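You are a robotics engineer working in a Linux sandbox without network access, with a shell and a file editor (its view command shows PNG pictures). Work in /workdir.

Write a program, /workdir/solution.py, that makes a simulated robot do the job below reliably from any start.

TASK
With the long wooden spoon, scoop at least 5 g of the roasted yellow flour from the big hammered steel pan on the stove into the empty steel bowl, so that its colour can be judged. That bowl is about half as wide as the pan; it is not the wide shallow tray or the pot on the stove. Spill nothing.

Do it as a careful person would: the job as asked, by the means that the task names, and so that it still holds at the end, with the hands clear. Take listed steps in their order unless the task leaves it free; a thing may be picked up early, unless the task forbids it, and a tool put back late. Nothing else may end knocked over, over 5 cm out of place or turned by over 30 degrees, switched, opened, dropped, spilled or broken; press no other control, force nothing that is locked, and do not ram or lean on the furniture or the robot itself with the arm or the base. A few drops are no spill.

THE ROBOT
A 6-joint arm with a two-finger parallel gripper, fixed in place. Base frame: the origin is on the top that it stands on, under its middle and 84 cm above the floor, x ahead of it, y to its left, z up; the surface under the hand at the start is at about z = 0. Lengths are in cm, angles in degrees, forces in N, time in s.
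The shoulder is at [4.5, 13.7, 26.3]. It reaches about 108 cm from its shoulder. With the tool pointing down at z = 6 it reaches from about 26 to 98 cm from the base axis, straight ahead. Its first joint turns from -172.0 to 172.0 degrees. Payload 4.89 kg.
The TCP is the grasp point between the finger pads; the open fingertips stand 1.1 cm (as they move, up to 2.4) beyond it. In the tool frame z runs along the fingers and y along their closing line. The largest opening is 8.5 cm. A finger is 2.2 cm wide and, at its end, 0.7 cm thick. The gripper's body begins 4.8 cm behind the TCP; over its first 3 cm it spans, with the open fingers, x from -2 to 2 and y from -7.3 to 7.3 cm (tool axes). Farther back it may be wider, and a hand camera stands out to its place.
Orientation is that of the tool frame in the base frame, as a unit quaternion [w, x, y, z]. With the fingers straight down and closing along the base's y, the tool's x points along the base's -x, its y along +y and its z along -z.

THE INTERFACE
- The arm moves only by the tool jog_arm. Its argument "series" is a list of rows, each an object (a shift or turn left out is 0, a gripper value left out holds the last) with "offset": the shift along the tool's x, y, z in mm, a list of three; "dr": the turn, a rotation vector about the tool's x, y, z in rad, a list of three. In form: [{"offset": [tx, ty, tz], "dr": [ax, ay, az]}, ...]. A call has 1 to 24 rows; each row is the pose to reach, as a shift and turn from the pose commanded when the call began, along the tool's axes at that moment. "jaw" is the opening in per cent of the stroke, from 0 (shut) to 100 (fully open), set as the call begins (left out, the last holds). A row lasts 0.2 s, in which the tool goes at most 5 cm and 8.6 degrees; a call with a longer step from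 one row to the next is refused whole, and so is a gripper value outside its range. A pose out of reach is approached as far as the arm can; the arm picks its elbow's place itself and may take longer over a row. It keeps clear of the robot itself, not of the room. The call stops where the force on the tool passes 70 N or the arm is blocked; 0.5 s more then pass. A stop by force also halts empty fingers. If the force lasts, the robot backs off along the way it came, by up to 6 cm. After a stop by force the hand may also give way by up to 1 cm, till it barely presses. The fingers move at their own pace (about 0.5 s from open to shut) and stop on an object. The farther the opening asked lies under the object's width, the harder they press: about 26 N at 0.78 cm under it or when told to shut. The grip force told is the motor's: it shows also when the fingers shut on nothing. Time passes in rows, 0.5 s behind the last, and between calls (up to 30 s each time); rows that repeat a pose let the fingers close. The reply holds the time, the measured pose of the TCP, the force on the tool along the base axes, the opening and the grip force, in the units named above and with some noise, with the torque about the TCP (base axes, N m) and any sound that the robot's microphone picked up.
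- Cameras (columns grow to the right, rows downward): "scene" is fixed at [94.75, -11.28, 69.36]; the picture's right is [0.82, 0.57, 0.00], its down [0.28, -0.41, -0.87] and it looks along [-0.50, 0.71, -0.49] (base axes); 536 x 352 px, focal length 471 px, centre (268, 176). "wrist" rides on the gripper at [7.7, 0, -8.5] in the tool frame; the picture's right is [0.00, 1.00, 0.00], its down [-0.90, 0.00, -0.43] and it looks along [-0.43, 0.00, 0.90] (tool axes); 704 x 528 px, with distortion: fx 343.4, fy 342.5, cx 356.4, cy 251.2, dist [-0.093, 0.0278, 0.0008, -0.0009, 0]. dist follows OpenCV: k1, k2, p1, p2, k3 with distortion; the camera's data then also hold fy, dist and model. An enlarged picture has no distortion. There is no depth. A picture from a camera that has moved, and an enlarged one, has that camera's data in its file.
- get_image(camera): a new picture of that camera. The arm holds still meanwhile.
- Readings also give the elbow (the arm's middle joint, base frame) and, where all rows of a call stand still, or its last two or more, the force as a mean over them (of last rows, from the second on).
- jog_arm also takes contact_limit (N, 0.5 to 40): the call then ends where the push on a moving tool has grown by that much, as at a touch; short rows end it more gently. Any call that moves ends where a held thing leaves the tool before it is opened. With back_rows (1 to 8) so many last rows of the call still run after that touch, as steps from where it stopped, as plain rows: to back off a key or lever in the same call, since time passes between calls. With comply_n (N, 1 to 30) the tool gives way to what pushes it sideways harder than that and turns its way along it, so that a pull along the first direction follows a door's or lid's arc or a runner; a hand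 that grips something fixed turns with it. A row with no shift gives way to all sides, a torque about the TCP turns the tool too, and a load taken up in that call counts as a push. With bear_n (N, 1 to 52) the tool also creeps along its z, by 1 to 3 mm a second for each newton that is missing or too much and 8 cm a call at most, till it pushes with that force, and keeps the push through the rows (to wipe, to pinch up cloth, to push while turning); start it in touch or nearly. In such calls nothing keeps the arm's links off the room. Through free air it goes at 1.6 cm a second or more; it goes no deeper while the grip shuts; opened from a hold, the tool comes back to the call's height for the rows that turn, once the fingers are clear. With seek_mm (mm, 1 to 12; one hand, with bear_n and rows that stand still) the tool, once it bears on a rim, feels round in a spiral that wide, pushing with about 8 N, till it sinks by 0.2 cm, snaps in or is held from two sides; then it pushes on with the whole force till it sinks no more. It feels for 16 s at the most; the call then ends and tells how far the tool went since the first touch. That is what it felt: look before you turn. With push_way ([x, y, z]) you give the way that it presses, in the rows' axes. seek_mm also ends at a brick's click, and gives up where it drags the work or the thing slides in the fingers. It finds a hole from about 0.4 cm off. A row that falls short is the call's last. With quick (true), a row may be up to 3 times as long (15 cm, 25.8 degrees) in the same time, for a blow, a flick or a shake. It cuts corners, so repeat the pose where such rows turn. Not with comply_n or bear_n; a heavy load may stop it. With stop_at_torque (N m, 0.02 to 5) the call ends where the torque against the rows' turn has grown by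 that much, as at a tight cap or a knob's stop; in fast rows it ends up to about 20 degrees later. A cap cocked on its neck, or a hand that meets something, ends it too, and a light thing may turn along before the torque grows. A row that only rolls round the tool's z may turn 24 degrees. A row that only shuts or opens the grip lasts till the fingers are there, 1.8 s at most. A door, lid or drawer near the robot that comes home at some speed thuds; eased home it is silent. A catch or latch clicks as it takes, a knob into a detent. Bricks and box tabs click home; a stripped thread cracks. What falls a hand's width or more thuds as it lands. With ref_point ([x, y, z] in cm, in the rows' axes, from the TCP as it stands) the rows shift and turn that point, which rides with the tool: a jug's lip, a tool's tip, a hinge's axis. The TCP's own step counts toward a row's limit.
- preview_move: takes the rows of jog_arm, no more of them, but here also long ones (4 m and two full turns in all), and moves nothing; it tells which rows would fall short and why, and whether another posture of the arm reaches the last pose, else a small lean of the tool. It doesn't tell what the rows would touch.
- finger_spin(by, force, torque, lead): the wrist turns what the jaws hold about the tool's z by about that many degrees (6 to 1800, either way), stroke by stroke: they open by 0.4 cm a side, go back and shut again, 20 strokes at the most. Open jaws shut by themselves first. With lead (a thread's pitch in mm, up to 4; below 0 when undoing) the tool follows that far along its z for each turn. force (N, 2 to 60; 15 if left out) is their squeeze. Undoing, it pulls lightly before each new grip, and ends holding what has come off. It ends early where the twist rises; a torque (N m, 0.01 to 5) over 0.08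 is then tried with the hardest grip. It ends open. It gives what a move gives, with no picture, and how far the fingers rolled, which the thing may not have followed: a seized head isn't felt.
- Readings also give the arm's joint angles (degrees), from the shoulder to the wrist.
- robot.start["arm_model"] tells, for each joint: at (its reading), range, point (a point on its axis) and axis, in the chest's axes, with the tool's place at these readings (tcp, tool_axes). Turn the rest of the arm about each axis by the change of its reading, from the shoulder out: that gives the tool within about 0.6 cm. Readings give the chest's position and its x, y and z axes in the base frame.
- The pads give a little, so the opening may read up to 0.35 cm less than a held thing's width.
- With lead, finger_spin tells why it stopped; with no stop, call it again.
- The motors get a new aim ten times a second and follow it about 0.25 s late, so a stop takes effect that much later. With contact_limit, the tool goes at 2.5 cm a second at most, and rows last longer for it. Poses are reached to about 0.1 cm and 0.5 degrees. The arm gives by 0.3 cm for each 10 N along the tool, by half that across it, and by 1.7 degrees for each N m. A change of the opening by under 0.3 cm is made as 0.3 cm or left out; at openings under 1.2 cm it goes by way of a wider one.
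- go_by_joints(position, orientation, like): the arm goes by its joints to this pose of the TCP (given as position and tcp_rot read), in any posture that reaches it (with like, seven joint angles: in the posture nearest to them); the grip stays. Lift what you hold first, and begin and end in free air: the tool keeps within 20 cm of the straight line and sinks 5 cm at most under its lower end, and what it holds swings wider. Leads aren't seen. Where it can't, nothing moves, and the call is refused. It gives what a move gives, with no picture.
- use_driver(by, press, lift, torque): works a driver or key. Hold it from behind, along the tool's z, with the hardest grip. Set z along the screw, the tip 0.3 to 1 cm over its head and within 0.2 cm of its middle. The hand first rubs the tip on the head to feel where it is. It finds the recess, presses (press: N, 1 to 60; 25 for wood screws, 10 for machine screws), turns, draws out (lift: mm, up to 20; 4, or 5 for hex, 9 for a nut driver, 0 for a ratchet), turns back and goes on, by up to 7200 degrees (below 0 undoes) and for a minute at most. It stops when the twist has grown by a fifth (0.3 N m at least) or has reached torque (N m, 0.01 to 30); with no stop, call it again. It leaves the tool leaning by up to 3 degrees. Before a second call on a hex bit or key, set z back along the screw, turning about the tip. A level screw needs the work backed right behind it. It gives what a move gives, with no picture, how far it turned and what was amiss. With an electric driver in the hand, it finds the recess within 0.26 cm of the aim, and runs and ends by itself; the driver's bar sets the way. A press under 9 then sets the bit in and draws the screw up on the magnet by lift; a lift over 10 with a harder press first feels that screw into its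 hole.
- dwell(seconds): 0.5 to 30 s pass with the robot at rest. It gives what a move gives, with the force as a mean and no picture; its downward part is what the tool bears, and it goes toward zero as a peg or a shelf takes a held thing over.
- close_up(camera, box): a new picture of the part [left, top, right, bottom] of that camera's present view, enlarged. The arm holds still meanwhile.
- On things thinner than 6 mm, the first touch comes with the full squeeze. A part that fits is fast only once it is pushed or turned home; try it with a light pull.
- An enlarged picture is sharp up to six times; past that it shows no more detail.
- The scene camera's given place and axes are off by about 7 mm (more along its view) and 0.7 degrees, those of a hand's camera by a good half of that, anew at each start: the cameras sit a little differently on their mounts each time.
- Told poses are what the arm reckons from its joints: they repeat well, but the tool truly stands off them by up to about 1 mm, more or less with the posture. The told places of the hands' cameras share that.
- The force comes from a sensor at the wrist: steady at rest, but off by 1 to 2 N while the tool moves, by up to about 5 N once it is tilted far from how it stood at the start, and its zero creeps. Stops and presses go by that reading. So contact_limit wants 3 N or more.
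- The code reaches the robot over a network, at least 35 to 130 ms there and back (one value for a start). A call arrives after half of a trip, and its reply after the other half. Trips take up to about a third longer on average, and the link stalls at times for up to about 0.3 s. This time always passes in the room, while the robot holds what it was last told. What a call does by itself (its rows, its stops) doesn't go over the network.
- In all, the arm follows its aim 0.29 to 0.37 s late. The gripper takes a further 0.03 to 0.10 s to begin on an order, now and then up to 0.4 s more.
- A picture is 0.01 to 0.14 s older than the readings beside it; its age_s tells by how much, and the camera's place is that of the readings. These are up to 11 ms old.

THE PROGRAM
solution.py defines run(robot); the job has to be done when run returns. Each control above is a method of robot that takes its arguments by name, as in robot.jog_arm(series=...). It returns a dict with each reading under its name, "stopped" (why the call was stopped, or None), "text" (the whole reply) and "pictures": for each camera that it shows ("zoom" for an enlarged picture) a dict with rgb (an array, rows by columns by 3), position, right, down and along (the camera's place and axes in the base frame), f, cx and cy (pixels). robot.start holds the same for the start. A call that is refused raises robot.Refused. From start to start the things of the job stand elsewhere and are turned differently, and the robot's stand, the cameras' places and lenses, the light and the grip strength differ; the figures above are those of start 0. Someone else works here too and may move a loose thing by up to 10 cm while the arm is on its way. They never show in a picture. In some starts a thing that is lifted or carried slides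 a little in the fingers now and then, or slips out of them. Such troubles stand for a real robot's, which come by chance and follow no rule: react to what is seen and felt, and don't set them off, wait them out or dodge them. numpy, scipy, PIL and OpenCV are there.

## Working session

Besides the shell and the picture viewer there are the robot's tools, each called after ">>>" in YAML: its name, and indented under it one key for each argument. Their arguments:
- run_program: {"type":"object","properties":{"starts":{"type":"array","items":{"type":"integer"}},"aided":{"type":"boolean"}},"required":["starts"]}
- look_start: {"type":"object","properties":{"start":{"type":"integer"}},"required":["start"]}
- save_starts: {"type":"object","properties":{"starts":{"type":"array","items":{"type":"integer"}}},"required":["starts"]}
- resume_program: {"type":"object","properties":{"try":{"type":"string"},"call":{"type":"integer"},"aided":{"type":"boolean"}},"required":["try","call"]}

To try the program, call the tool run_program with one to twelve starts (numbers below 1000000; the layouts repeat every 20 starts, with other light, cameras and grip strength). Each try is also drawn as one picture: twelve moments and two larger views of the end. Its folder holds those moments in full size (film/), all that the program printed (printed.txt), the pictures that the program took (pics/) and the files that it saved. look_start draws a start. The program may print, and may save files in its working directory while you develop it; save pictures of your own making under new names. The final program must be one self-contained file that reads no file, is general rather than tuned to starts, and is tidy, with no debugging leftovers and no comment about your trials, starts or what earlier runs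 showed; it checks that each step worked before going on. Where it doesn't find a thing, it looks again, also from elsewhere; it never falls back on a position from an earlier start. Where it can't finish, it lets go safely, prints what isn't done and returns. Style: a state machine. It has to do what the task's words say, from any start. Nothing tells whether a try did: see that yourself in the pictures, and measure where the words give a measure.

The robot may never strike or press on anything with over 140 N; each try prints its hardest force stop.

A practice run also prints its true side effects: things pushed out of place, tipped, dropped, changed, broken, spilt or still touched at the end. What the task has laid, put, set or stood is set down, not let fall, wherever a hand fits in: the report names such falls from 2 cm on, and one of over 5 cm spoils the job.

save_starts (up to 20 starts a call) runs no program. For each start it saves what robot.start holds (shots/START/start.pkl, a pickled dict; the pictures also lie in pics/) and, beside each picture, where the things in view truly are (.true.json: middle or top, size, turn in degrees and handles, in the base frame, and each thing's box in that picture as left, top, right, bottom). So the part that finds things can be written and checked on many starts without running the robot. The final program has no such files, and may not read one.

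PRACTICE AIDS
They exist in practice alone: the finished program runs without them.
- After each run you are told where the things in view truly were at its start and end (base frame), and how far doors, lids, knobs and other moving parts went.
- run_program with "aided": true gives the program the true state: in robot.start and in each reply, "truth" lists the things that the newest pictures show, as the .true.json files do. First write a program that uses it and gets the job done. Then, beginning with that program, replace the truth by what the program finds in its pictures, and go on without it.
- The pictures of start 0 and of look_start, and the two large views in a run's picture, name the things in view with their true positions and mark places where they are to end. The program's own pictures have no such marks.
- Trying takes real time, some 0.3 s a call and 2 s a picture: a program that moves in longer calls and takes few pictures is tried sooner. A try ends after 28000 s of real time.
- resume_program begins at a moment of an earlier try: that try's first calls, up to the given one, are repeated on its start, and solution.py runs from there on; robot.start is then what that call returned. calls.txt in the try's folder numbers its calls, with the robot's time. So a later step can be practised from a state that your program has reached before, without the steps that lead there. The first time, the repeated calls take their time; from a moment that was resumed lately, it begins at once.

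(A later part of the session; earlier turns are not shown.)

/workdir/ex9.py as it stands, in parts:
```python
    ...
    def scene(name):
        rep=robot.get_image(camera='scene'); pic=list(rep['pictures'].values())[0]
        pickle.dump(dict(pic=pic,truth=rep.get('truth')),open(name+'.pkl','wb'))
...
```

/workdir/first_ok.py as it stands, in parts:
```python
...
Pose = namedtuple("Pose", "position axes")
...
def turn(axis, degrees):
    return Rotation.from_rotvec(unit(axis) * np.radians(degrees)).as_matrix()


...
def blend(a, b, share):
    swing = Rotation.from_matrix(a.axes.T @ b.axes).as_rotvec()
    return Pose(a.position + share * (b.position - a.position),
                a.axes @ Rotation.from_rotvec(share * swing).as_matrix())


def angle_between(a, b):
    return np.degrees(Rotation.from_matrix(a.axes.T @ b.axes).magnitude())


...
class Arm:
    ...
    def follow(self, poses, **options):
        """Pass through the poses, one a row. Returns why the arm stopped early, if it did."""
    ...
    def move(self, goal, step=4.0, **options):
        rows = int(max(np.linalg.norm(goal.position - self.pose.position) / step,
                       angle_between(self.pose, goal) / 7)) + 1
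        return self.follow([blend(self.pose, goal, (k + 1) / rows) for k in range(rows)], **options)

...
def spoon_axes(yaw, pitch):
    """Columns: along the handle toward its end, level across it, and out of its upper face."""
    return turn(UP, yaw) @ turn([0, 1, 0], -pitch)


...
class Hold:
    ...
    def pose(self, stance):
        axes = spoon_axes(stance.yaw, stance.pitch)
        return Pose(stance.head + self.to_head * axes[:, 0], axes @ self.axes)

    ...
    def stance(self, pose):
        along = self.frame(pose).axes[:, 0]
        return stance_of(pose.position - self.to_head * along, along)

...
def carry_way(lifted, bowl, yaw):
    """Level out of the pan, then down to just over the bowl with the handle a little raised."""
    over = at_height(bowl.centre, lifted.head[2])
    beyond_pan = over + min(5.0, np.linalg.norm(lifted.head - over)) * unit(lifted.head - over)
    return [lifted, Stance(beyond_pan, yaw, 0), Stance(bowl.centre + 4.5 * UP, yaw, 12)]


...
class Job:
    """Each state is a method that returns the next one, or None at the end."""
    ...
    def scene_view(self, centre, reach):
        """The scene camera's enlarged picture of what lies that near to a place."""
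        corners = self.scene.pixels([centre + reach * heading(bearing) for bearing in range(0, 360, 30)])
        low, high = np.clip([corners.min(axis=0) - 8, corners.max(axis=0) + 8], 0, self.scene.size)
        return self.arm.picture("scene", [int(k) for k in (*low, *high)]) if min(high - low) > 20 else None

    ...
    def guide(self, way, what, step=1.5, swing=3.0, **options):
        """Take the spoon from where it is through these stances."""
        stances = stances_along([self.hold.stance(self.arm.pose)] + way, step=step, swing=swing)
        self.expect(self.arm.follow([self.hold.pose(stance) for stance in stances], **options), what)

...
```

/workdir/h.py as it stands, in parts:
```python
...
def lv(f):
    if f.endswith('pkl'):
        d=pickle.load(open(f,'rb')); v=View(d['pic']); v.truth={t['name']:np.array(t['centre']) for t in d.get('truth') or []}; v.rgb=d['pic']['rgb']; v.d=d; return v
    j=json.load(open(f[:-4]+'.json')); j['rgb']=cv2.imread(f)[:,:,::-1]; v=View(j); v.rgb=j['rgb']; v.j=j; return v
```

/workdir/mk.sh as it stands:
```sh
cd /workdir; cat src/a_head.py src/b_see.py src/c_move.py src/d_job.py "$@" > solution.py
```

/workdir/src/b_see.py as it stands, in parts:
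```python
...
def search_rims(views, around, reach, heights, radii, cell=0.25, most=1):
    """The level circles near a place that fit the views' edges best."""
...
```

```bash
cd /workdir && cat src/d_job.py; cat dbg.py
```

```text
# ---------------------------------------------------------------- the spoon in the hand

# Where the spoon is: the middle of its head, and the yaw and pitch of the way to its handle's end.
Stance = namedtuple("Stance", "head yaw pitch")


def spoon_axes(yaw, pitch):
    """Columns: along the handle toward its end, level across it, and out of its upper face."""
    return turn(UP, yaw) @ turn([0, 1, 0], -pitch)


def stances_between(a, b, step=1.5, swing=3.0):
    rows = int(max(np.linalg.norm(b.head - a.head) / step,
                   np.hypot(b.yaw - a.yaw, b.pitch - a.pitch) / swing)) + 1
    return [Stance(*(u + (v - u) * (k + 1) / rows for u, v in zip(a, b))) for k in range(rows)]


def stances_along(way, **pace):
    return [stance for a, b in zip(way, way[1:]) for stance in stances_between(a, b, **pace)]


def stance_of(head, along):
    return Stance(head, np.degrees(np.arctan2(along[1], along[0])), np.degrees(np.arcsin(along[2])))


class Hold:
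    """A grip on the handle's flat faces, from its right (side 1) or its left (side -1)."""

    # Balls that enclose the hand and the wrist: x and z in the hand's frame, and radius.
    BALLS = np.array([(0, 0, 2.0), (0, -3, 3.0), (0, -7, 5.5), (0, -12, 5.0), (0, -18, 5.0), (7.7, -8.5, 3.0)])

    def __init__(self, side, to_head):
        self.axes = np.array([[1, 0, 0], [0, 0, side], [0, -side, 0]])
        self.to_head = to_head

    def pose(self, stance):
        axes = spoon_axes(stance.yaw, stance.pitch)
        return Pose(stance.head + self.to_head * axes[:, 0], axes @ self.axes)

    def frame(self, pose):
        """The spoon's axes at the grasp point, for this pose of the hand."""
        return Pose(pose.position, pose.axes @ self.axes.T)

    def stance(self, pose):
        along = self.frame(pose).axes[:, 0]
        return stance_of(pose.position - self.to_head * along, along)

    def clearance(self, stance, pan):
        """The least gap between the hand and the pan."""
        pose = self.pose(stance)
        centres = pose.position + self.BALLS[:, :2] @ pose.axes[:, [0, 2]].T
        beside = np.maximum(level_distance(centres, pan.centre) - pan.radius, 0)
        above = np.maximum(centres[:, 2] - pan.centre[2], 0)
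        return np.min(np.hypot(beside, above) - self.BALLS[:, 2])


def carry_way(lifted, bowl, yaw):
    """Level out of the pan, then down to just over the bowl with the handle a little raised."""
    over = at_height(bowl.centre, lifted.head[2])
    beyond_pan = over + min(5.0, np.linalg.norm(lifted.head - over)) * unit(lifted.head - over)
    return [lifted, Stance(beyond_pan, yaw, 0), Stance(bowl.centre + 4.5 * UP, yaw, 12)]


def pour_way(bowl, yaw):
    """The spoon steepens with its tip low over the middle of the bowl."""
    way = []
    for pitch, back, height in ((25, -2.8, 0.75), (45, -0.5, 0.55), (62, 0.0, 0.55)):
        tip = at_height(bowl.centre, height * bowl.centre[2]) + back * heading(yaw)
        way.append(Stance(tip + HEAD_TO_TIP * spoon_axes(yaw, pitch)[:, 0], yaw, pitch))
    return way


# ---------------------------------------------------------------- the job

EYE_HEIGHT = 50.0       # of the hand camera while it looks round
TRAVEL_HEIGHT = 38.0    # of the grasp point between such looks
FLOUR_HEIGHT = 15.0     # a first guess, only to aim the camera
STAND_OFF = 9.0         # of the hand before it moves in on the handle
JAW_APPROACH = 50
ENOUGH_FLOUR = 18.0     # cm2 of the bowl's floor
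MOST_VISITS = 5         # of any one state


class Job:
    """Each state is a method that returns the next one, or None at the end."""

    def __init__(self, robot):
        self.robot = robot
        self.arm = Arm(robot)
        self.scene = View(robot.start["pictures"]["scene"])
        self.visits = Counter()
        self.sideways = False
        self.pours = 0
        self.pan = self.flour = self.bowl = None
        self.rest = self.hold = self.posture = self.stance = self.lifted = self.pour_yaw = None
        self.trail = []
        self.trouble = "nothing worked"

    def run(self):
        state = self.find_pan
        while state is not None:
            self.visits[state] += 1
            if self.visits[state] > MOST_VISITS:
                return self.give_up()
            try:
                state = state()
            except SpoonLost:
                self.trouble = "the spoon slipped out of the fingers"
                print(f"{self.trouble}; looking for it again")
                state = self.clear_hand
            except (Setback, self.robot.Refused) as setback:
                self.trouble = str(setback)
                print(f"{state.__name__}: {self.trouble}")
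                state = self.lay_back if self.arm.holding else self.clear_hand

    # ---- looking round

    @staticmethod
    def expect(stopped, what):
        if stopped:
            raise Setback(f"{what}: {stopped}")

    def viewpoints(self, target):
        """The places over the target, nearest first, from which the hand camera can look at it."""
        found = []
        for spread in (6, 12, 18, 24):
            for bearing in np.arange(0, 360, 30) + 11 * sum(self.visits.values()):
                eye = at_height(target + spread * heading(bearing), EYE_HEIGHT)
                pose = self.arm.viewpoint(eye, target)
                if np.hypot(*eye[:2]) > 30 and self.arm.kinematics.solve(pose, self.arm.joints) is not None:
                    found.append((eye, pose))
        if len(found) < 2:
            raise Setback("there is no place from which to look closely")
        return found

    def look_from(self, pose):
        if self.arm.pose.position[2] < TRAVEL_HEIGHT - 1:
            self.expect(self.arm.shift((TRAVEL_HEIGHT - self.arm.pose.position[2]) * UP), "rising")
        self.expect(self.arm.move(pose, jaw=100), "moving to look")
        return self.arm.picture("wrist")

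    def look_twice(self, target, across=None):
        """Two views of the target from far apart, if given then along the direction across."""
        places = self.viewpoints(target)

        def merit(pair):
            base = pair[0][0] - pair[1][0]
            width = np.linalg.norm(base) if across is None else abs(base @ across)
            return min(width, 20) - 0.3 * max(level_distance(eye, target) for eye, _ in pair)

        pair = max(((a, b) for a in places for b in places if a is not b), key=merit)
        poses = sorted((pose for _, pose in pair),
                       key=lambda pose: np.linalg.norm(pose.position - self.arm.pose.position))
        return [self.look_from(pose) for pose in poses]

    def overviews(self, bearing):
        """Views of the worktop, beginning at that bearing from the base and going on to both sides."""
        for aside in (0, 40, -40, 80):
            target = 50 * heading(bearing + aside)
            pose = self.arm.viewpoint(at_height(0.88 * target, EYE_HEIGHT + 5), target)
            if abs(bearing + aside) < 100:
                yield target, self.look_from(pose)

    def scene_view(self, centre, reach):
        """The scene camera's enlarged picture of what lies that near to a place."""
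        corners = self.scene.pixels([centre + reach * heading(bearing) for bearing in range(0, 360, 30)])
        low, high = np.clip([corners.min(axis=0) - 8, corners.max(axis=0) + 8], 0, self.scene.size)
        return self.arm.picture("scene", [int(k) for k in (*low, *high)]) if min(high - low) > 20 else None

    def find_pan(self):
        flour = find_flour(self.arm.picture("scene"), FLOUR_HEIGHT) if self.visits[self.find_pan] % 2 else None
        if flour is None:
            seen = (find_flour(view, FLOUR_HEIGHT) for _, view in self.overviews(30))
            flour = next((place for place in seen if place is not None), None)
        if flour is None:
            raise Setback("no yellow flour is to be seen")
        views = self.look_twice(flour)
        seen = [place for place in (find_flour(view, FLOUR_HEIGHT) for view in views) if place is not None]
        if len(seen) < 2:
            raise Setback("the flour is not where it seemed to be")
        self.flour = np.mean(seen, axis=0)
        guesses = search_rims(views, self.flour, 8, np.arange(8, 30), np.arange(10, 18, 0.5), cell=0.4)
        self.pan = fit_rim(views, guesses[0]) if guesses else None
        if self.pan is None or self.pan.support < 0.5:
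            raise Setback("the pan's rim is not to be seen")
        return self.find_bowl

    def bowl_radii(self):
        return np.arange(0.42, 0.66, 0.018) * self.pan.radius

    def bowl_candidates(self):
        if self.bowl is not None:
            yield self.bowl.centre, []
        for target, view in self.overviews(np.degrees(np.arctan2(self.pan.centre[1], self.pan.centre[0]))):
            for rim in search_rims([view], target, 45, [5], self.bowl_radii(), cell=0.3, most=3):
                if rim.support > 0.45 and level_distance(rim.centre, self.pan.centre) > self.pan.radius:
                    yield rim.centre, [view]

    def find_bowl(self):
        """Measure the bowl and what is in it; with enough flour there, the job is done."""
        for place, overview in self.bowl_candidates():
            views = self.look_twice(place)
            guesses = search_rims(views, place, 12, np.arange(2, 13), self.bowl_radii())
            bowl = fit_rim(views, guesses[0]) if guesses else None
            if bowl is None or bowl.support < 0.6 or not 3 < bowl.centre[2] < 9.5:
                continue
            white = bowl_contents(views + overview, bowl)[0]
            flour = bowl_contents(views, bowl)[1]
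            if (white > 0.35 and overview) or not 0.42 < bowl.radius / self.pan.radius < 0.66:
                continue
            self.bowl = bowl
            self.scene_view(self.bowl.centre, self.bowl.radius + 13)
            if self.pours and flour > ENOUGH_FLOUR:
                print(f"done: flour covers {flour:.0f} cm2 of the bowl's floor")
                return None
            self.trouble = "there is too little flour in the bowl"
            return self.find_spoon
        raise Setback("the empty bowl is not to be seen")

    def find_spoon(self):
        _, pose = self.viewpoints(self.pan.centre)[0]
        bar = handle_over_rim(self.look_from(pose), self.pan)
        if bar is None:
            raise Setback("the spoon's handle is not to be seen on the pan's rim")
        along = unit(bar[1] - bar[0])
        views = self.look_twice(bar[0] + 7 * along, across=np.cross(UP, along))
        bars = [handle_over_rim(view, self.pan) for view in views]
        if any(bar is None for bar in bars):
            raise Setback("the spoon's handle is hidden")
        end, along, doubt = handle_in_space(views, bars)
        head = end - END_TO_HEAD * along
        if doubt > 1.5 or level_distance(head, self.pan.centre) > self.pan.radius or not 0.1 < along[2] < 0.7:
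            raise Setback("the views of the spoon's handle do not agree")
        self.rest = stance_of(head, along)
        return self.plan

    # ---- taking the spoon

    def waiting_pose(self):
        """Beside and above the handle, where the arm changes its posture."""
        grip = self.hold.pose(self.rest)
        return Pose(at_height(grip.position - 13 * grip.axes[:, 2], TRAVEL_HEIGHT), grip.axes)

    def choose_pour_yaw(self, start, joints, margin):
        """The least turn of the spoon that takes the hand clear of the pan and all the way to the pour."""
        for swing in sorted(range(-80, 81, 5), key=abs):
            yaw = self.lifted.yaw + swing
            handle = self.bowl.centre + np.linspace(0, END_TO_HEAD, 8)[:, None] * heading(yaw)
            room = min(11, level_distance(self.bowl.centre, self.pan.centre) - self.pan.radius - 1)
            if level_distance(handle, self.pan.centre).min() < self.pan.radius + room:
                continue
            way = start + carry_way(self.lifted, self.bowl, yaw)[-2:] + pour_way(self.bowl, yaw)
            stances = stances_along(way, step=5, swing=10)
            if (all(self.hold.clearance(stance, self.pan) > 0 for stance in stances)
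                    and self.arm.kinematics.can_follow([self.hold.pose(s) for s in stances], joints, margin)):
                return yaw
        return None

    def plan(self):
        """Choose the side of the grip, the arm's posture and the way to the bowl."""
        along = spoon_axes(self.rest.yaw, self.rest.pitch)[:, 0]
        far_side = 1 if np.cross(UP, along) @ self.rest.head > 0 else -1
        for side, margin, rise in product((far_side, -far_side), (15, 4), (4, 8)):
            for to_head in np.arange(END_TO_HEAD - END_TO_GRIP, END_TO_HEAD - 2, 0.5):
                self.hold = Hold(side, to_head)
                if self.hold.clearance(self.rest, self.pan) > 0.5:
                    break
            self.lifted = Stance(at_height(self.rest.head, self.pan.centre[2] + rise), self.rest.yaw, 0)
            self.posture = self.arm.kinematics.high_wrist(self.waiting_pose())
            if self.posture is not None:
                self.pour_yaw = self.choose_pour_yaw([self.rest, self.lifted], self.posture, margin)
                if self.pour_yaw is not None:
                    return self.approach
        raise Setback("the arm has no way from the spoon to the bowl")

    def line_up(self):
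        """Correct the spoon's known place by the edge-on view of its handle."""
        frame = self.hold.frame(self.hold.pose(self.rest))
        bar = handle_edge_on(self.arm.picture("wrist"), frame)
        if bar is None:
            raise Setback("the handle is not before the fingers")
        near, end = (frame.position + frame.axes @ point for point in bar)
        seen = stance_of(end - END_TO_HEAD * unit(end - near), unit(end - near))
        if np.linalg.norm(self.hold.pose(seen).position - frame.position) > 2.5:
            raise Setback("the spoon has been moved")
        self.rest = seen

    def approach(self):
        waiting = self.waiting_pose()
        upright = Pose(at_height(waiting.position, TRAVEL_HEIGHT + 4), self.arm.kinematics.tool.axes)
        self.expect(self.arm.move(upright, jaw=JAW_APPROACH), "moving beside the spoon")
        self.sideways = True
        self.expect(self.arm.change_posture(waiting, self.posture), "turning the hand sideways")
        grip = self.hold.pose(self.rest)
        self.expect(self.arm.move(Pose(grip.position - STAND_OFF * grip.axes[:, 2], grip.axes), step=3),
                    "moving before the handle")
        self.line_up()
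        grip = self.hold.pose(self.rest)
        self.expect(self.arm.move(grip, step=1.5, contact_limit=6), "moving in on the handle")
        return self.grip

    def grip(self):
        """Close a little high, so that the fingers raise the handle rather than lever it on the rim."""
        high = self.rest._replace(head=self.rest.head + 0.2 * UP)
        self.expect(self.arm.follow([self.hold.pose(high)] * 4, jaw=22), "closing in")
        self.expect(self.arm.set_jaw(0), "gripping")
        bar = self.check_hold()
        if bar is None or not 0.4 < self.arm.opening < 1.3:
            raise Setback("the fingers did not close on the handle's faces")
        self.arm.holding = True
        camera_error = np.clip(bar[0][2], -0.6, 0.6)
        self.rest = self.rest._replace(head=self.rest.head - camera_error * UP)
        return self.scoop

    # ---- working with the spoon

    def check_hold(self):
        """See how far the handle has slid in the fingers, and allow for it."""
        bar = handle_edge_on(self.arm.picture("wrist"), self.hold.frame(self.arm.pose))
        if bar is not None:
            self.hold.to_head = END_TO_HEAD - bar[1][0]
        return bar

    def guide(self, way, what, step=1.5, swing=3.0, **options):
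        """Take the spoon from where it is through these stances."""
        stances = stances_along([self.hold.stance(self.arm.pose)] + way, step=step, swing=swing)
        self.expect(self.arm.follow([self.hold.pose(stance) for stance in stances], **options), what)

    def scoop(self):
        """Draw the head up through the flour and level it; an emptied spoon first digs in afresh."""
        head, yaw, pitch = self.rest
        self.guide([Stance(head + 0.8 * UP, yaw, pitch)], "raising the spoon off the rim", step=0.2)
        if self.pours:
            back, aside = heading(yaw), heading(yaw + 90)
            aside = aside * np.sign((self.flour - head) @ aside) * (3 + self.pours)
            self.guide([Stance(head + 3 * back + 7 * UP, yaw, pitch),
                        Stance(head + aside + 6 * back + 7 * UP, yaw, pitch + 5)], "drawing the spoon back")
            head = head + aside + UP
            self.guide([Stance(head + 3 * back + 0.5 * UP, yaw, pitch + 5), Stance(head, yaw, pitch)],
                       "digging in", step=0.5)
        self.lifted = self.lifted._replace(head=at_height(head, self.lifted.head[2]))
        self.guide([Stance(head + 4 * UP, yaw, pitch / 2), self.lifted], "scooping", step=0.5, swing=1.5)
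        self.check_hold()
        return self.carry

    def carry(self):
        self.trail = carry_way(self.lifted, self.bowl, self.pour_yaw)
        self.guide(self.trail[1:], "carrying the flour", step=1.8)
        return self.aim

    def aim(self):
        self.scene_view(self.bowl.centre, self.bowl.radius + 13)
        self.check_hold()
        return self.pour

    def pour(self):
        self.pours += 1
        self.guide(pour_way(self.bowl, self.pour_yaw), "tipping the spoon", step=1.0, swing=2.5)
        self.guide(pour_way(self.bowl, self.pour_yaw)[-2::-1] + self.trail[-1:], "levelling the spoon", swing=6)
        return self.lay_back

    def lay_back(self):
        """Return the spoon to the pan by the way that it came."""
        head, yaw, pitch = self.rest
        if self.trail:
            self.guide(self.trail[-2::-1], "returning to the pan", step=2.5)
            self.trail = []
        self.check_hold()
        self.guide([Stance(head + 3 * spoon_axes(yaw, pitch)[:, 0] + 4 * UP, yaw, pitch)], "lowering the spoon")
        self.guide([Stance(head + 0.4 * UP, yaw, pitch - 1)], "laying the spoon down", step=0.5)
        self.arm.holding = False
        self.arm.set_jaw(22)
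        self.arm.set_jaw(JAW_APPROACH)
        if handle_edge_on(self.arm.picture("wrist"), self.hold.frame(self.arm.pose)) is None:
            print("the spoon did not stay where it was laid")
        self.withdraw()
        return self.find_bowl

    # ---- getting clear

    def withdraw(self):
        """Take the empty hand away from the handle and turn it upright again."""
        if not self.sideways:
            return
        self.arm.move(self.arm.pose, jaw=JAW_APPROACH)
        self.expect(self.arm.shift(-STAND_OFF * self.arm.pose.axes[:, 2], step=2), "drawing back")
        self.expect(self.arm.shift((TRAVEL_HEIGHT - self.arm.pose.position[2]) * UP), "rising")
        upright = Pose(at_height(self.arm.pose.position, TRAVEL_HEIGHT + 4), self.arm.kinematics.tool.axes)
        joints = self.arm.kinematics.solve(upright, self.arm.kinematics.home)
        self.expect(self.arm.change_posture(upright, self.arm.kinematics.home if joints is None else joints),
                    "turning the hand upright")
        self.sideways = False

    def clear_hand(self):
        self.trail = []
        self.withdraw()
        return self.find_pan

    def give_up(self):
        try:
            if self.arm.holding:
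                self.lay_back()
            self.withdraw()
        except (Setback, SpoonLost, self.robot.Refused) as setback:
            print(f"the hand could not get clear: {setback}")
        print(f"not done: the flour is not known to be in the bowl ({self.trouble})")


def run(robot):
    Job(robot).run()

_run=run
def run(robot):
    import pickle
    np.set_printoptions(precision=2,suppress=True,linewidth=200)
    job=Job(robot); log=open('log.txt','w')
    def say(*a): print(*a,file=log); log.flush()
    def wrap(name):
        f=getattr(Job,name)
        def g(self,*a,**k):
            r=f(self,*a,**k)
            info={'find_pan':lambda:self.pan,'find_bowl':lambda:self.bowl,'find_spoon':lambda:self.rest,'plan':lambda:(self.posture,self.pour_yaw,self.hold.to_head,self.lifted),'line_up':lambda:self.rest,'check_hold':lambda:self.hold.to_head}.get(name,lambda:'')()
            say(name,self.arm.last['time_s'],str(info).replace('np.float64','').replace('array',''),'w',self.arm.opening,self.arm.last['grip_force'],self.arm.last['contact_force'],self.arm.last['ft_torque'])
            return r
        g.__name__=name; setattr(Job,name,g)
    for n in 'find_pan find_bowl find_spoon plan line_up approach grip check_hold scoop carry aim pour lay_back clear_hand'.split(): wrap(n)
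    note=Arm.note; job.arm.last=robot.start
    def note2(self,rep):
        self.last=rep
        if rep['stopped']: say('STOP',rep['time_s'],rep['stopped'])
        for l in rep['text'].split('\n'):
            if 'sound' in l or 'heard' in l: say('>>',rep['time_s'],l[:200])
        return note(self,rep)
    Arm.note=note2
    job.run()
```

```bash
cd /workdir && bash mk.sh && cp solution.py safe1.py; ls runs | tail -30; ls runs/017_*/pics | head -80; cat pk.py; cat h.py; cat ex10.py
```

```text
014_start21
014_start23
014_start25
014_start27
014_start30
014_start34
015_start21
015_start22
015_start24
015_start26
016_start40
016_start41
016_start42
016_start43
016_start44
016_start45
016_start46
016_start47
016_start48
016_start49
016_start50
016_start51
017_start22
017_start26
017_start41
017_start42
017_start43
017_start45
017_start47
017_start51
runs/017_start22/pics:
000_scene.json
000_scene.png
000_wrist.json
000_wrist.png
001_scene.json
001_scene.png
003_wrist.json
003_wrist.png
006_wrist.json
006_wrist.png
008_wrist.json
008_wrist.png
011_wrist.json
011_wrist.png
013_wrist.json
013_wrist.png
014_zoom.json
014_zoom.png
017_wrist.json
017_wrist.png
019_wrist.json
019_wrist.png
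022_wrist.json
022_wrist.png
027_wrist.json
027_wrist.png
032_wrist.json
032_wrist.png
037_zoom.json
037_zoom.png
041_zoom.json
041_zoom.png
044_zoom.json
044_zoom.png
048_zoom.json
048_zoom.png

runs/017_start26/pics:
000_scene.json
000_scene.png
000_wrist.json
000_wrist.png
001_scene.json
001_scene.png
003_wrist.json
003_wrist.png
006_wrist.json
006_wrist.png
008_wrist.json
008_wrist.png
011_wrist.json
011_wrist.png
013_wrist.json
013_wrist.png
014_zoom.json
014_zoom.png
017_wrist.json
017_wrist.png
019_wrist.json
019_wrist.png
021_wrist.json
021_wrist.png
027_wrist.json
027_wrist.png
032_wrist.json
032_wrist.png
037_zoom.json
037_zoom.png
041_zoom.json
041_zoom.png
044_zoom.json
044_zoom.png
048_zoom.json
048_zoom.png

runs/017_start41/pics:
000_scene.json
000_scene.png
000_wrist.json
import sys,pickle,cv2,numpy as np,glob
# pk.py out cols scale crop(x0,y0,x1,y1|-) files...
out,cols,sc,crop=sys.argv[1],int(sys.argv[2]),float(sys.argv[3]),sys.argv[4]
ims=[]
for f in sys.argv[5:]:
    i=pickle.load(open(f,'rb'))['pic']['rgb'][:,:,::-1] if f.endswith('pkl') else cv2.imread(f)
    if crop!='-':
        x0,y0,x1,y1=map(int,crop.split(',')); i=i[y0:y1,x0:x1]
    i=cv2.resize(np.ascontiguousarray(i),None,fx=sc,fy=sc,interpolation=cv2.INTER_AREA if sc<1 else cv2.INTER_CUBIC)
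    cv2.putText(i,f.replace('runs/','').replace('pics/','')[-34:],(3,12),0,0.4,(0,0,255),1); ims.append(i)
h=max(i.shape[0] for i in ims); w=max(i.shape[1] for i in ims)
M=np.zeros(((len(ims)+cols-1)//cols*h,cols*w,3),np.uint8)
for k,i in enumerate(ims): M[k//cols*h:k//cols*h+i.shape[0],k%cols*w:k%cols*w+i.shape[1]]=i
cv2.imwrite(out,M)
import sys,pickle,json,glob,time
exec(''.join(open('/workdir/src/'+f).read() for f in ('a_head.py','b_see.py','c_move.py','d_job.py')))
np.set_printoptions(precision=2,suppress=True,linewidth=200)
def lv(f):
    if f.endswith('pkl'):
        d=pickle.load(open(f,'rb')); v=View(d['pic']); v.truth={t['name']:np.array(t['centre']) for t in d.get('truth') or []}; v.rgb=d['pic']['rgb']; v.d=d; return v
    j=json.load(open(f[:-4]+'.json')); j['rgb']=cv2.imread(f)[:,:,::-1]; v=View(j); v.rgb=j['rgb']; v.j=j; return v

def by_tip(tip, yaw, pitch):
    return Stance(tip + HEAD_TO_TIP * spoon_axes(yaw, pitch)[:, 0], yaw, pitch)
_lt=Job.look_twice
def look_twice(self,*a,**k):
    v=_lt(self,*a,**k)
    if not hasattr(self,'pan_views'): self.pan_views=v
    return v
Job.look_twice=look_twice
def scoop(self):
    head,yaw,pitch=self.rest
    rs=np.random.RandomState(int(abs(self.scene.eye.sum())*100)); L=rs.choice([2.5,3.5,4.5,5.5])
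    u,v=heading(yaw),heading(yaw+90)
    spot=self.pan.centre+4.5*v*np.sign((self.pan.centre-head)@v)
    level,match=flour_level(self.pan_views,self.pan,spot); print('L',L,'level',round(level,1))
    tip=head-HEAD_TO_TIP*spoon_axes(yaw,pitch)[:,0]
    see=lambda:self.scene_view(self.pan.centre,9)
    self.guide([Stance(head+0.8*UP,yaw,pitch)],'raise',step=0.2)
    steep=by_tip(tip+0.6*UP+0.5*u,yaw,55)
    self.guide([steep],'steep',step=0.5,swing=2.5)
    self.guide([by_tip(at_height(tip+3*u,self.pan.centre[2]),yaw,55)],'out',step=0.7); see()
    ax=spoon_axes(yaw,28)[:,0]; entry=at_height(spot+2*u,level)
    self.guide([by_tip(entry+3*ax+UP,yaw,28),by_tip(entry+1*ax,yaw,28)],'to',step=1.2,swing=4)
    self.guide([by_tip(entry-L*ax,yaw,28)],'dig',step=0.5); see()
    deep=entry-L*ax
    self.lifted=self.lifted._replace(head=at_height(deep+3.5*u,self.lifted.head[2]))
    self.guide([by_tip(at_height(deep-0.7*u,self.pan.centre[2]),yaw,10),self.lifted],'up',step=0.5,swing=1.5); see()
    return self.carry
Job.scoop=scoop
def aim(self):
    self.scene_view(self.bowl.centre+4*UP,7)
Job.aim=aim
```

```bash
cd /workdir && for s in 22 26 41 42 43 45 47 51; do echo $s $(cat runs/017_start$s/printed.txt | head -5 | cut -c1-150); done; mkdir -p v; python3 pk.py v/m17.png 4 0.55 - $(for s in 22 26 41 42 43 45 47 51; do ls runs/017_start$s/pics/*zoom.png | tail -2; done); python3 -c "
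import cv2;print(cv2.imread('/workdir/v/m17.png').shape)"
```

```text
22 L 5.5 level 18.4
26 L 2.5 level 18.3
41 L 2.5 level 17.9
42 L 4.5 level 17.8
43 L 3.5 level 18.2
45 L 3.5 level 18.3
47 L 3.5 level 18.3
51 L 2.5 level 18.3
(776, 1180, 3)
```

View /workdir/v/m17.png

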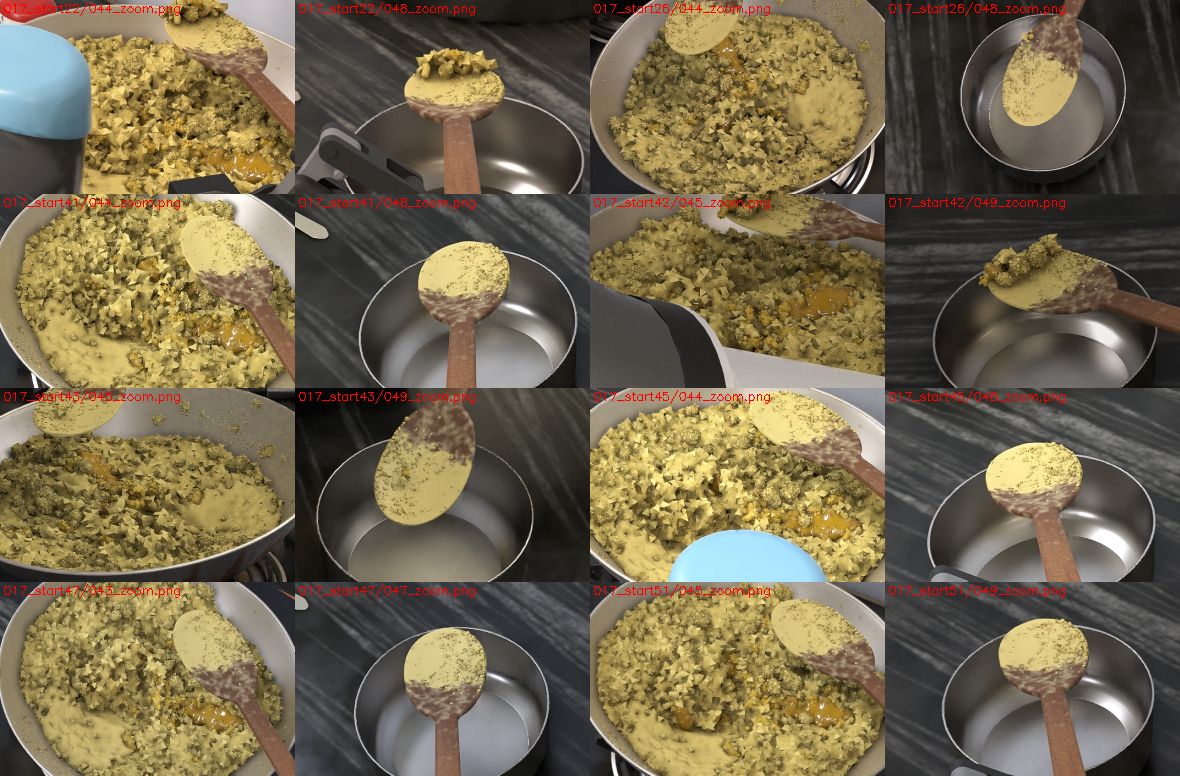

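```bash
cd /workdir && python3 pk.py v/m16.png 4 0.55 - $(for s in 40 41 42 43 44 45 46 47 48 49 50 51; do ls runs/016_start$s/pics/*zoom.png | sed -n 2p; done); cat runs/016_start42/log.txt; cat runs/016_start42/calls.txt | tail -32 | cut -c1-160
```

```text
find_pan 7.2 Rim(centre=([65.03, 54.65, 19.85]), radius=(14.175102843770336), support=(0.9611111111111111)) w 8.53 0.0 [0.7, -0.4, -1.4] [0.12, 0.11, 0.03]
find_bowl 16.5 Rim(centre=([35.06, 45.6 ,  5.93]), radius=(7.6982793748466305), support=(1.0)) w 8.53 0.1 [1.3, 1.6, 0.8] [-0.12, 0.12, -0.02]
find_spoon 25.4 Stance(head=([63.45, 52.96, 14.12]), yaw=(-27.072790073224144), pitch=(23.184969661404526)) w 8.53 0.1 [0.8, -0.7, -2.1] [0.2, 0.1, 0.06]
plan 25.4 (([ -2.13,  29.22,  83.89,  23.13, -24.91,  66.82]), (-37.07279007322414), (20.5), Stance(head=([63.45, 52.96, 23.85]), yaw=(-27.072790073224144), pitch=0)) w 8.53 0.1 [0.8, -0.7, -2.1] [0.2, 0.1, 0.06]
line_up 33.9 Stance(head=([62.95, 53.22, 14.97]), yaw=(-27.072790073224166), pitch=(21.65976148289799)) w 4.33 0.0 [3.0, -3.6, -3.5] [0.44, -0.24, 0.64]
approach 38.4  w 4.33 0.1 [3.1, -3.9, -3.8] [0.45, -0.25, 0.65]
check_hold 41.7 20.6500809741636 w 0.71 35.1 [3.8, -3.9, -4.1] [0.36, -0.48, 0.73]
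grip 41.7  w 0.71 35.1 [3.8, -3.9, -4.1] [0.36, -0.48, 0.73]
check_hold 48.0 20.635950020312773 w 0.69 35.7 [3.5, -3.4, -4.8] [0.4, -0.38, 0.7]
scoop 48.0  w 0.69 35.7 [3.5, -3.4, -4.8] [0.4, -0.38, 0.7]
carry 53.3  w 0.69 35.3 [3.3, -3.9, -4.7] [0.33, -0.43, 0.75]
check_hold 53.3 20.017305533721157 w 0.69 35.3 [3.3, -3.9, -4.7] [0.33, -0.43, 0.75]
aim 53.3  w 0.69 35.3 [3.3, -3.9, -4.7] [0.33, -0.43, 0.75]
pour 61.5  w 0.69 35.0 [3.1, -3.9, -4.1] [0.33, -0.36, 0.71]
check_hold 65.5 20.55198505091257 w 0.69 35.2 [3.0, -3.4, -4.3] [0.4, -0.3, 0.62]
lay_back 82.5  w 4.28 0.1 [-0.2, -0.3, -0.3] [0.04, 0.0, 0.0]
find_bowl 87.7 Rim(centre=([35.08, 45.6 ,  6.05]), radius=(7.667828293781634), support=(0.9277777777777778)) w 8.53 0.0 [1.2, 0.2, 0.2] [0.01, 0.14, -0.1]
20 28.7 s jog_arm
21 31.9 s go_by_joints
22 33.9 s jog_arm
23 34.0 s get_image
24 38.4 s jog_arm
25 39.9 s jog_arm
26 41.7 s jog_arm
27 41.8 s get_image
28 43.4 s jog_arm
29 48.0 s jog_arm
30 48.1 s get_image
31 53.3 s jog_arm
32 53.4 s close_up
33 53.5 s get_image
34 58.7 s jog_arm
35 61.5 s jog_arm
36 65.5 s jog_arm
37 65.6 s get_image
38 68.0 s jog_arm
39 71.1 s jog_arm
40 72.9 s jog_arm
41 74.7 s jog_arm
42 74.8 s get_image
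43 75.8 s jog_arm
44 77.5 s jog_arm
45 79.2 s jog_arm
46 82.5 s go_by_joints
47 85.8 s jog_arm
48 85.9 s get_image
49 87.7 s jog_arm
50 87.8 s get_image
51 89.1 s close_up
```

View /workdir/v/m16.png

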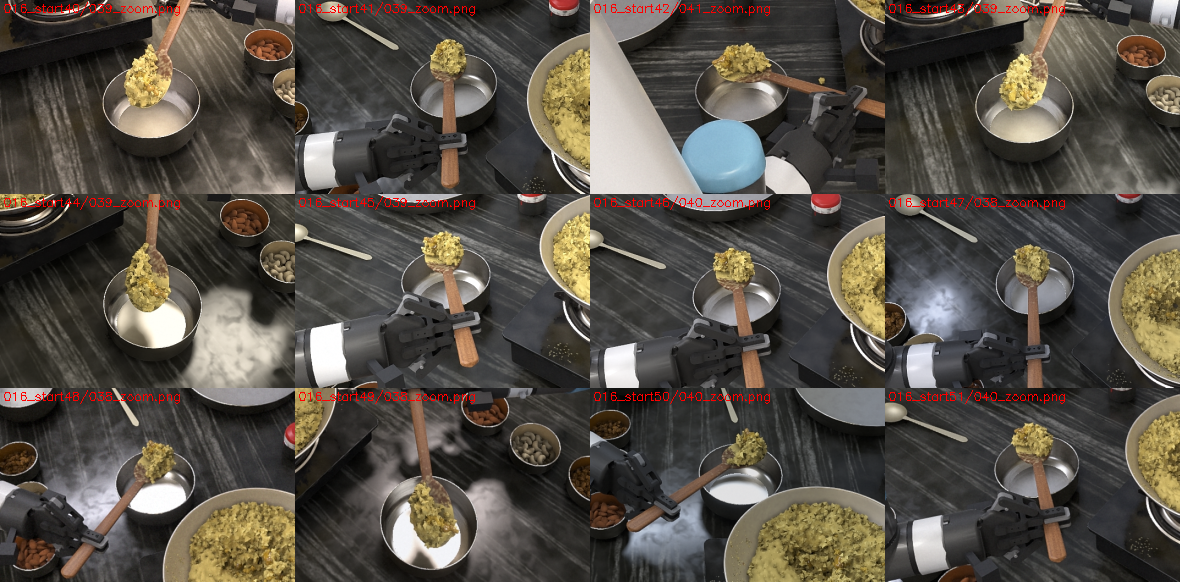

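```bash
cd /workdir && cat > rc.py <<'E'
from h import *
import re
for d in sorted(glob.glob('runs/015_*')+glob.glob('runs/016_*')):
    L=open(d+'/log.txt').read()
    m=re.search(r'find_bowl \S+ Rim\(centre=\(\[(.*?)\]\), radius=\((.*?)\)',L); c=np.array([float(x) for x in m.group(1).split(',')]); r=float(m.group(2))
    z=sorted(glob.glob(d+'/pics/*zoom.png'))
    out=[]
    for f in [d+'/pics/000_scene.png']+z[:2]:
        v=lv(f); t=time.time()
        rims=search_rims([v],c,13,[c[2]],[r],cell=0.2,most=2)
        out.append(' '.join('(%5.1f %5.1f s%.2f)'%(*(k.centre-c)[:2],k.support) for k in rims))
    print(d[-2:],' | '.join(out),'%.2fs'%(time.time()-t))
E
python3 rc.py
```

```text
21 (  0.0   1.6 s0.73) (  7.8   1.6 s0.15) | (  0.2   1.6 s0.84) (  9.6   0.6 s0.23) | (  0.2   1.6 s0.68) (  9.4   0.6 s0.32) 0.03s
22 (  1.2  -0.4 s0.50) (  8.2  -3.4 s0.19) | (  1.4   0.0 s0.84) (  8.0  -3.8 s0.24) | (  1.6  -0.2 s0.43) ( -0.8 -12.2 s0.15) 0.03s
24 (  1.8   1.0 s0.62) (  4.2  -6.4 s0.11) | (  1.8   0.8 s0.67) ( -9.0  -9.2 s0.12) | (  2.0   0.6 s0.26) (  5.0  -6.8 s0.25) 0.03s
26 (  2.2  -0.8 s0.84) (-10.2   7.6 s0.18) | (  2.2  -0.8 s0.92) (-12.8   0.2 s0.21) | (  2.2  -0.8 s0.85) (-12.8   0.2 s0.20) 0.03s
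40 (  2.2  -0.8 s0.74) ( 11.8   2.4 s0.14) | (  2.2  -1.0 s0.85) ( 11.6   2.4 s0.15) | (  2.0  -1.0 s0.72) (  8.6   9.0 s0.16) 0.03s
41 (  0.4   1.0 s0.80) (  9.0   0.6 s0.15) | (  0.6   1.0 s0.86) (  8.8   0.6 s0.16) | (  0.6   1.2 s0.66) ( 10.0   0.6 s0.15) 0.03s
42 (  0.4   0.4 s0.70) (  9.8   6.4 s0.16) | (  0.4   0.4 s0.82) ( 10.0   3.0 s0.17) | (  0.4   0.6 s0.51) (  4.4  -6.4 s0.19) 0.03s
43 (  1.8   0.8 s0.71) ( -7.4 -10.6 s0.16) | (  1.6   0.8 s0.86) ( -7.4 -10.6 s0.15) | (  1.6   0.8 s0.71) (  8.4   7.6 s0.15) 0.03s
44 (  1.8  -1.6 s0.81) ( 12.6  -2.4 s0.21) | (  1.6  -1.6 s0.87) ( 12.4   2.2 s0.23) | (  1.6  -1.6 s0.76) ( -8.8  -9.2 s0.25) 0.03s
45 (  0.0   0.2 s0.72) ( 10.6   4.0 s0.11) | (  0.0   0.2 s0.82) (-10.2  -2.4 s0.12) | (  0.0   0.4 s0.47) (  5.0  -5.6 s0.14) 0.03s
46 (  1.6  -2.6 s0.79) ( -7.4   9.4 s0.21) | (  1.8  -2.6 s0.82) ( -7.6   9.2 s0.18) | (  1.6  -2.4 s0.54) (  9.6   1.0 s0.16) 0.03s
47 ( -0.4   0.4 s0.82) (  8.2   0.6 s0.12) | ( -0.4   0.2 s0.88) (  8.2   0.8 s0.13) | ( -0.4   0.4 s0.71) (  9.0   0.2 s0.23) 0.03s
48 (  1.2   1.2 s0.65) (-11.8  -5.4 s0.11) | (  1.4   1.0 s0.82) (  9.2   1.2 s0.21) | (  1.4   1.0 s0.66) (  9.8   0.8 s0.23) 0.03s
49 (  1.6   1.2 s0.56) ( 11.0  -6.0 s0.17) | (  1.6   1.4 s0.56) ( -9.2  -9.0 s0.14) | (  1.6   1.2 s0.60) ( -9.2  -9.0 s0.18) 0.03s
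50 ( -1.0   0.2 s0.65) (  6.6   1.2 s0.12) | ( -0.8   0.4 s0.84) (  8.6   0.4 s0.23) | ( -0.8   0.4 s0.65) (  8.8   0.2 s0.27) 0.03s
51 ( -0.8   1.8 s0.69) ( 12.8   2.2 s0.13) | ( -0.8   1.8 s0.87) (-11.2  -0.6 s0.10) | ( -0.8   1.8 s0.63) (  9.4   4.4 s0.18) 0.03s
```

```bash
cd /workdir && for d in runs/015_* runs/016_*; do echo ${d: -2} $(grep check_hold $d/log.txt | awk '{printf "%.2f ",$3}') grip $(grep '^grip' $d/log.txt | awk '{print $5}'); done; cat crumbs.py
```

```text
21 20.55 20.53 20.47 20.56 grip 19.7
22 20.64 21.35 21.26 22.25 grip 25.6
24 20.59 20.59 20.29 20.32 grip 26.0
26 20.62 20.61 20.55 20.63 grip 22.5
40 20.60 20.59 20.55 20.60 grip 26.8
41 20.59 20.60 20.58 20.80 grip 40.2
42 20.65 20.64 20.02 20.55 grip 35.1
43 20.64 21.22 21.18 20.58 grip 42.2
44 20.60 20.86 20.27 20.31 grip 29.2
45 20.61 20.59 20.16 20.43 grip 39.2
46 20.56 20.54 20.51 20.54 grip 35.9
47 20.64 20.61 20.56 20.62 grip 34.9
48 20.55 20.54 20.49 20.56 grip 34.5
49 20.58 20.53 20.46 20.60 grip 22.8
50 20.56 20.94 20.93 20.89 grip 41.5
51 20.47 20.51 20.45 20.48 grip 35.2
from h import *
def crumbs(v,pan,bowl):
    m=cv2.inRange(v.hsv,(17,70,70),(36,255,255))//255; out=[]
    for px in patches(m,2):
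        if len(px)>400: continue
        c=px.mean(0); P=v.on_plane([c],0.2*UP)[0]
        if level_distance(v.on_plane([c],pan)[0],pan)<15 or level_distance(v.on_plane([c],bowl)[0],bowl)<8.3: continue
        dx=bowl[0]-35
        if not(10+dx<P[0]<75+dx and 30<P[1]<72): continue
        x,y=c.astype(int); 
        if np.median(v.grey[max(0,y-9):y+10,max(0,x-9):x+10])>110: continue
        out.append((round(P[0]-dx),round(P[1]),round(len(px)*(np.linalg.norm(P-v.eye)/v.focal[0])**2,2).item()))
    return out
for d in sys.argv[1:]:
    f=sorted(glob.glob(d+'/pics/*wrist.png')); z=sorted(glob.glob(d+'/pics/*zoom.png'))
    import re
    L=open(d+'/log.txt').read()
    g=lambda k:np.array([float(x) for x in re.search(k+r' \S+ Rim\(centre=\(\[(.*?)\]',L).group(1).split(',')])
    pan,bowl=g('find_pan'),g('find_bowl')
    print(d[5:],[crumbs(lv(k),pan,bowl) for k in f[-2:]])
```

```bash
cd /workdir && cat > ex11.py <<'E'

def carry(self):
    rs=np.random.RandomState(int(abs(self.scene.eye.sum())*100)); mode=rs.choice(['pitch','roll'])
    print(mode)
    see=lambda:self.scene_view(self.hold.stance(self.arm.pose).head,6)
    see()
    base=self.lifted
    if mode=='pitch':
        for p in (15,20,25,30,35):
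            self.guide([base._replace(pitch=p)],'tilt',swing=2.5); self.arm.follow([self.arm.pose]*2); see()
    else:
        P=self.hold.pose(base); ax=spoon_axes(base.yaw,0)[:,0]
        for r in (10,15,20,25,30):
            g=Pose(P.position,turn(ax,r*np.sign(np.cross(ax,-P.axes[:,2])[2]))@P.axes)
            a=self.arm.pose; n=int(angle_between(a,g)/2.5)+1
            print(r,self.arm.follow([blend(a,g,(k+1)/n) for k in range(n)]+[g]*2),self.arm.joints.round()); see()
    self.guide([base],'level',swing=2.5) if mode=='pitch' else self.arm.move(P)
    self.trail = carry_way(self.lifted, self.bowl, self.pour_yaw)
    self.guide(self.trail[1:], "carrying the flour", step=1.8)
Job.carry=carry
E
bash mk.sh ex11.py
```

```text
(no output)
```

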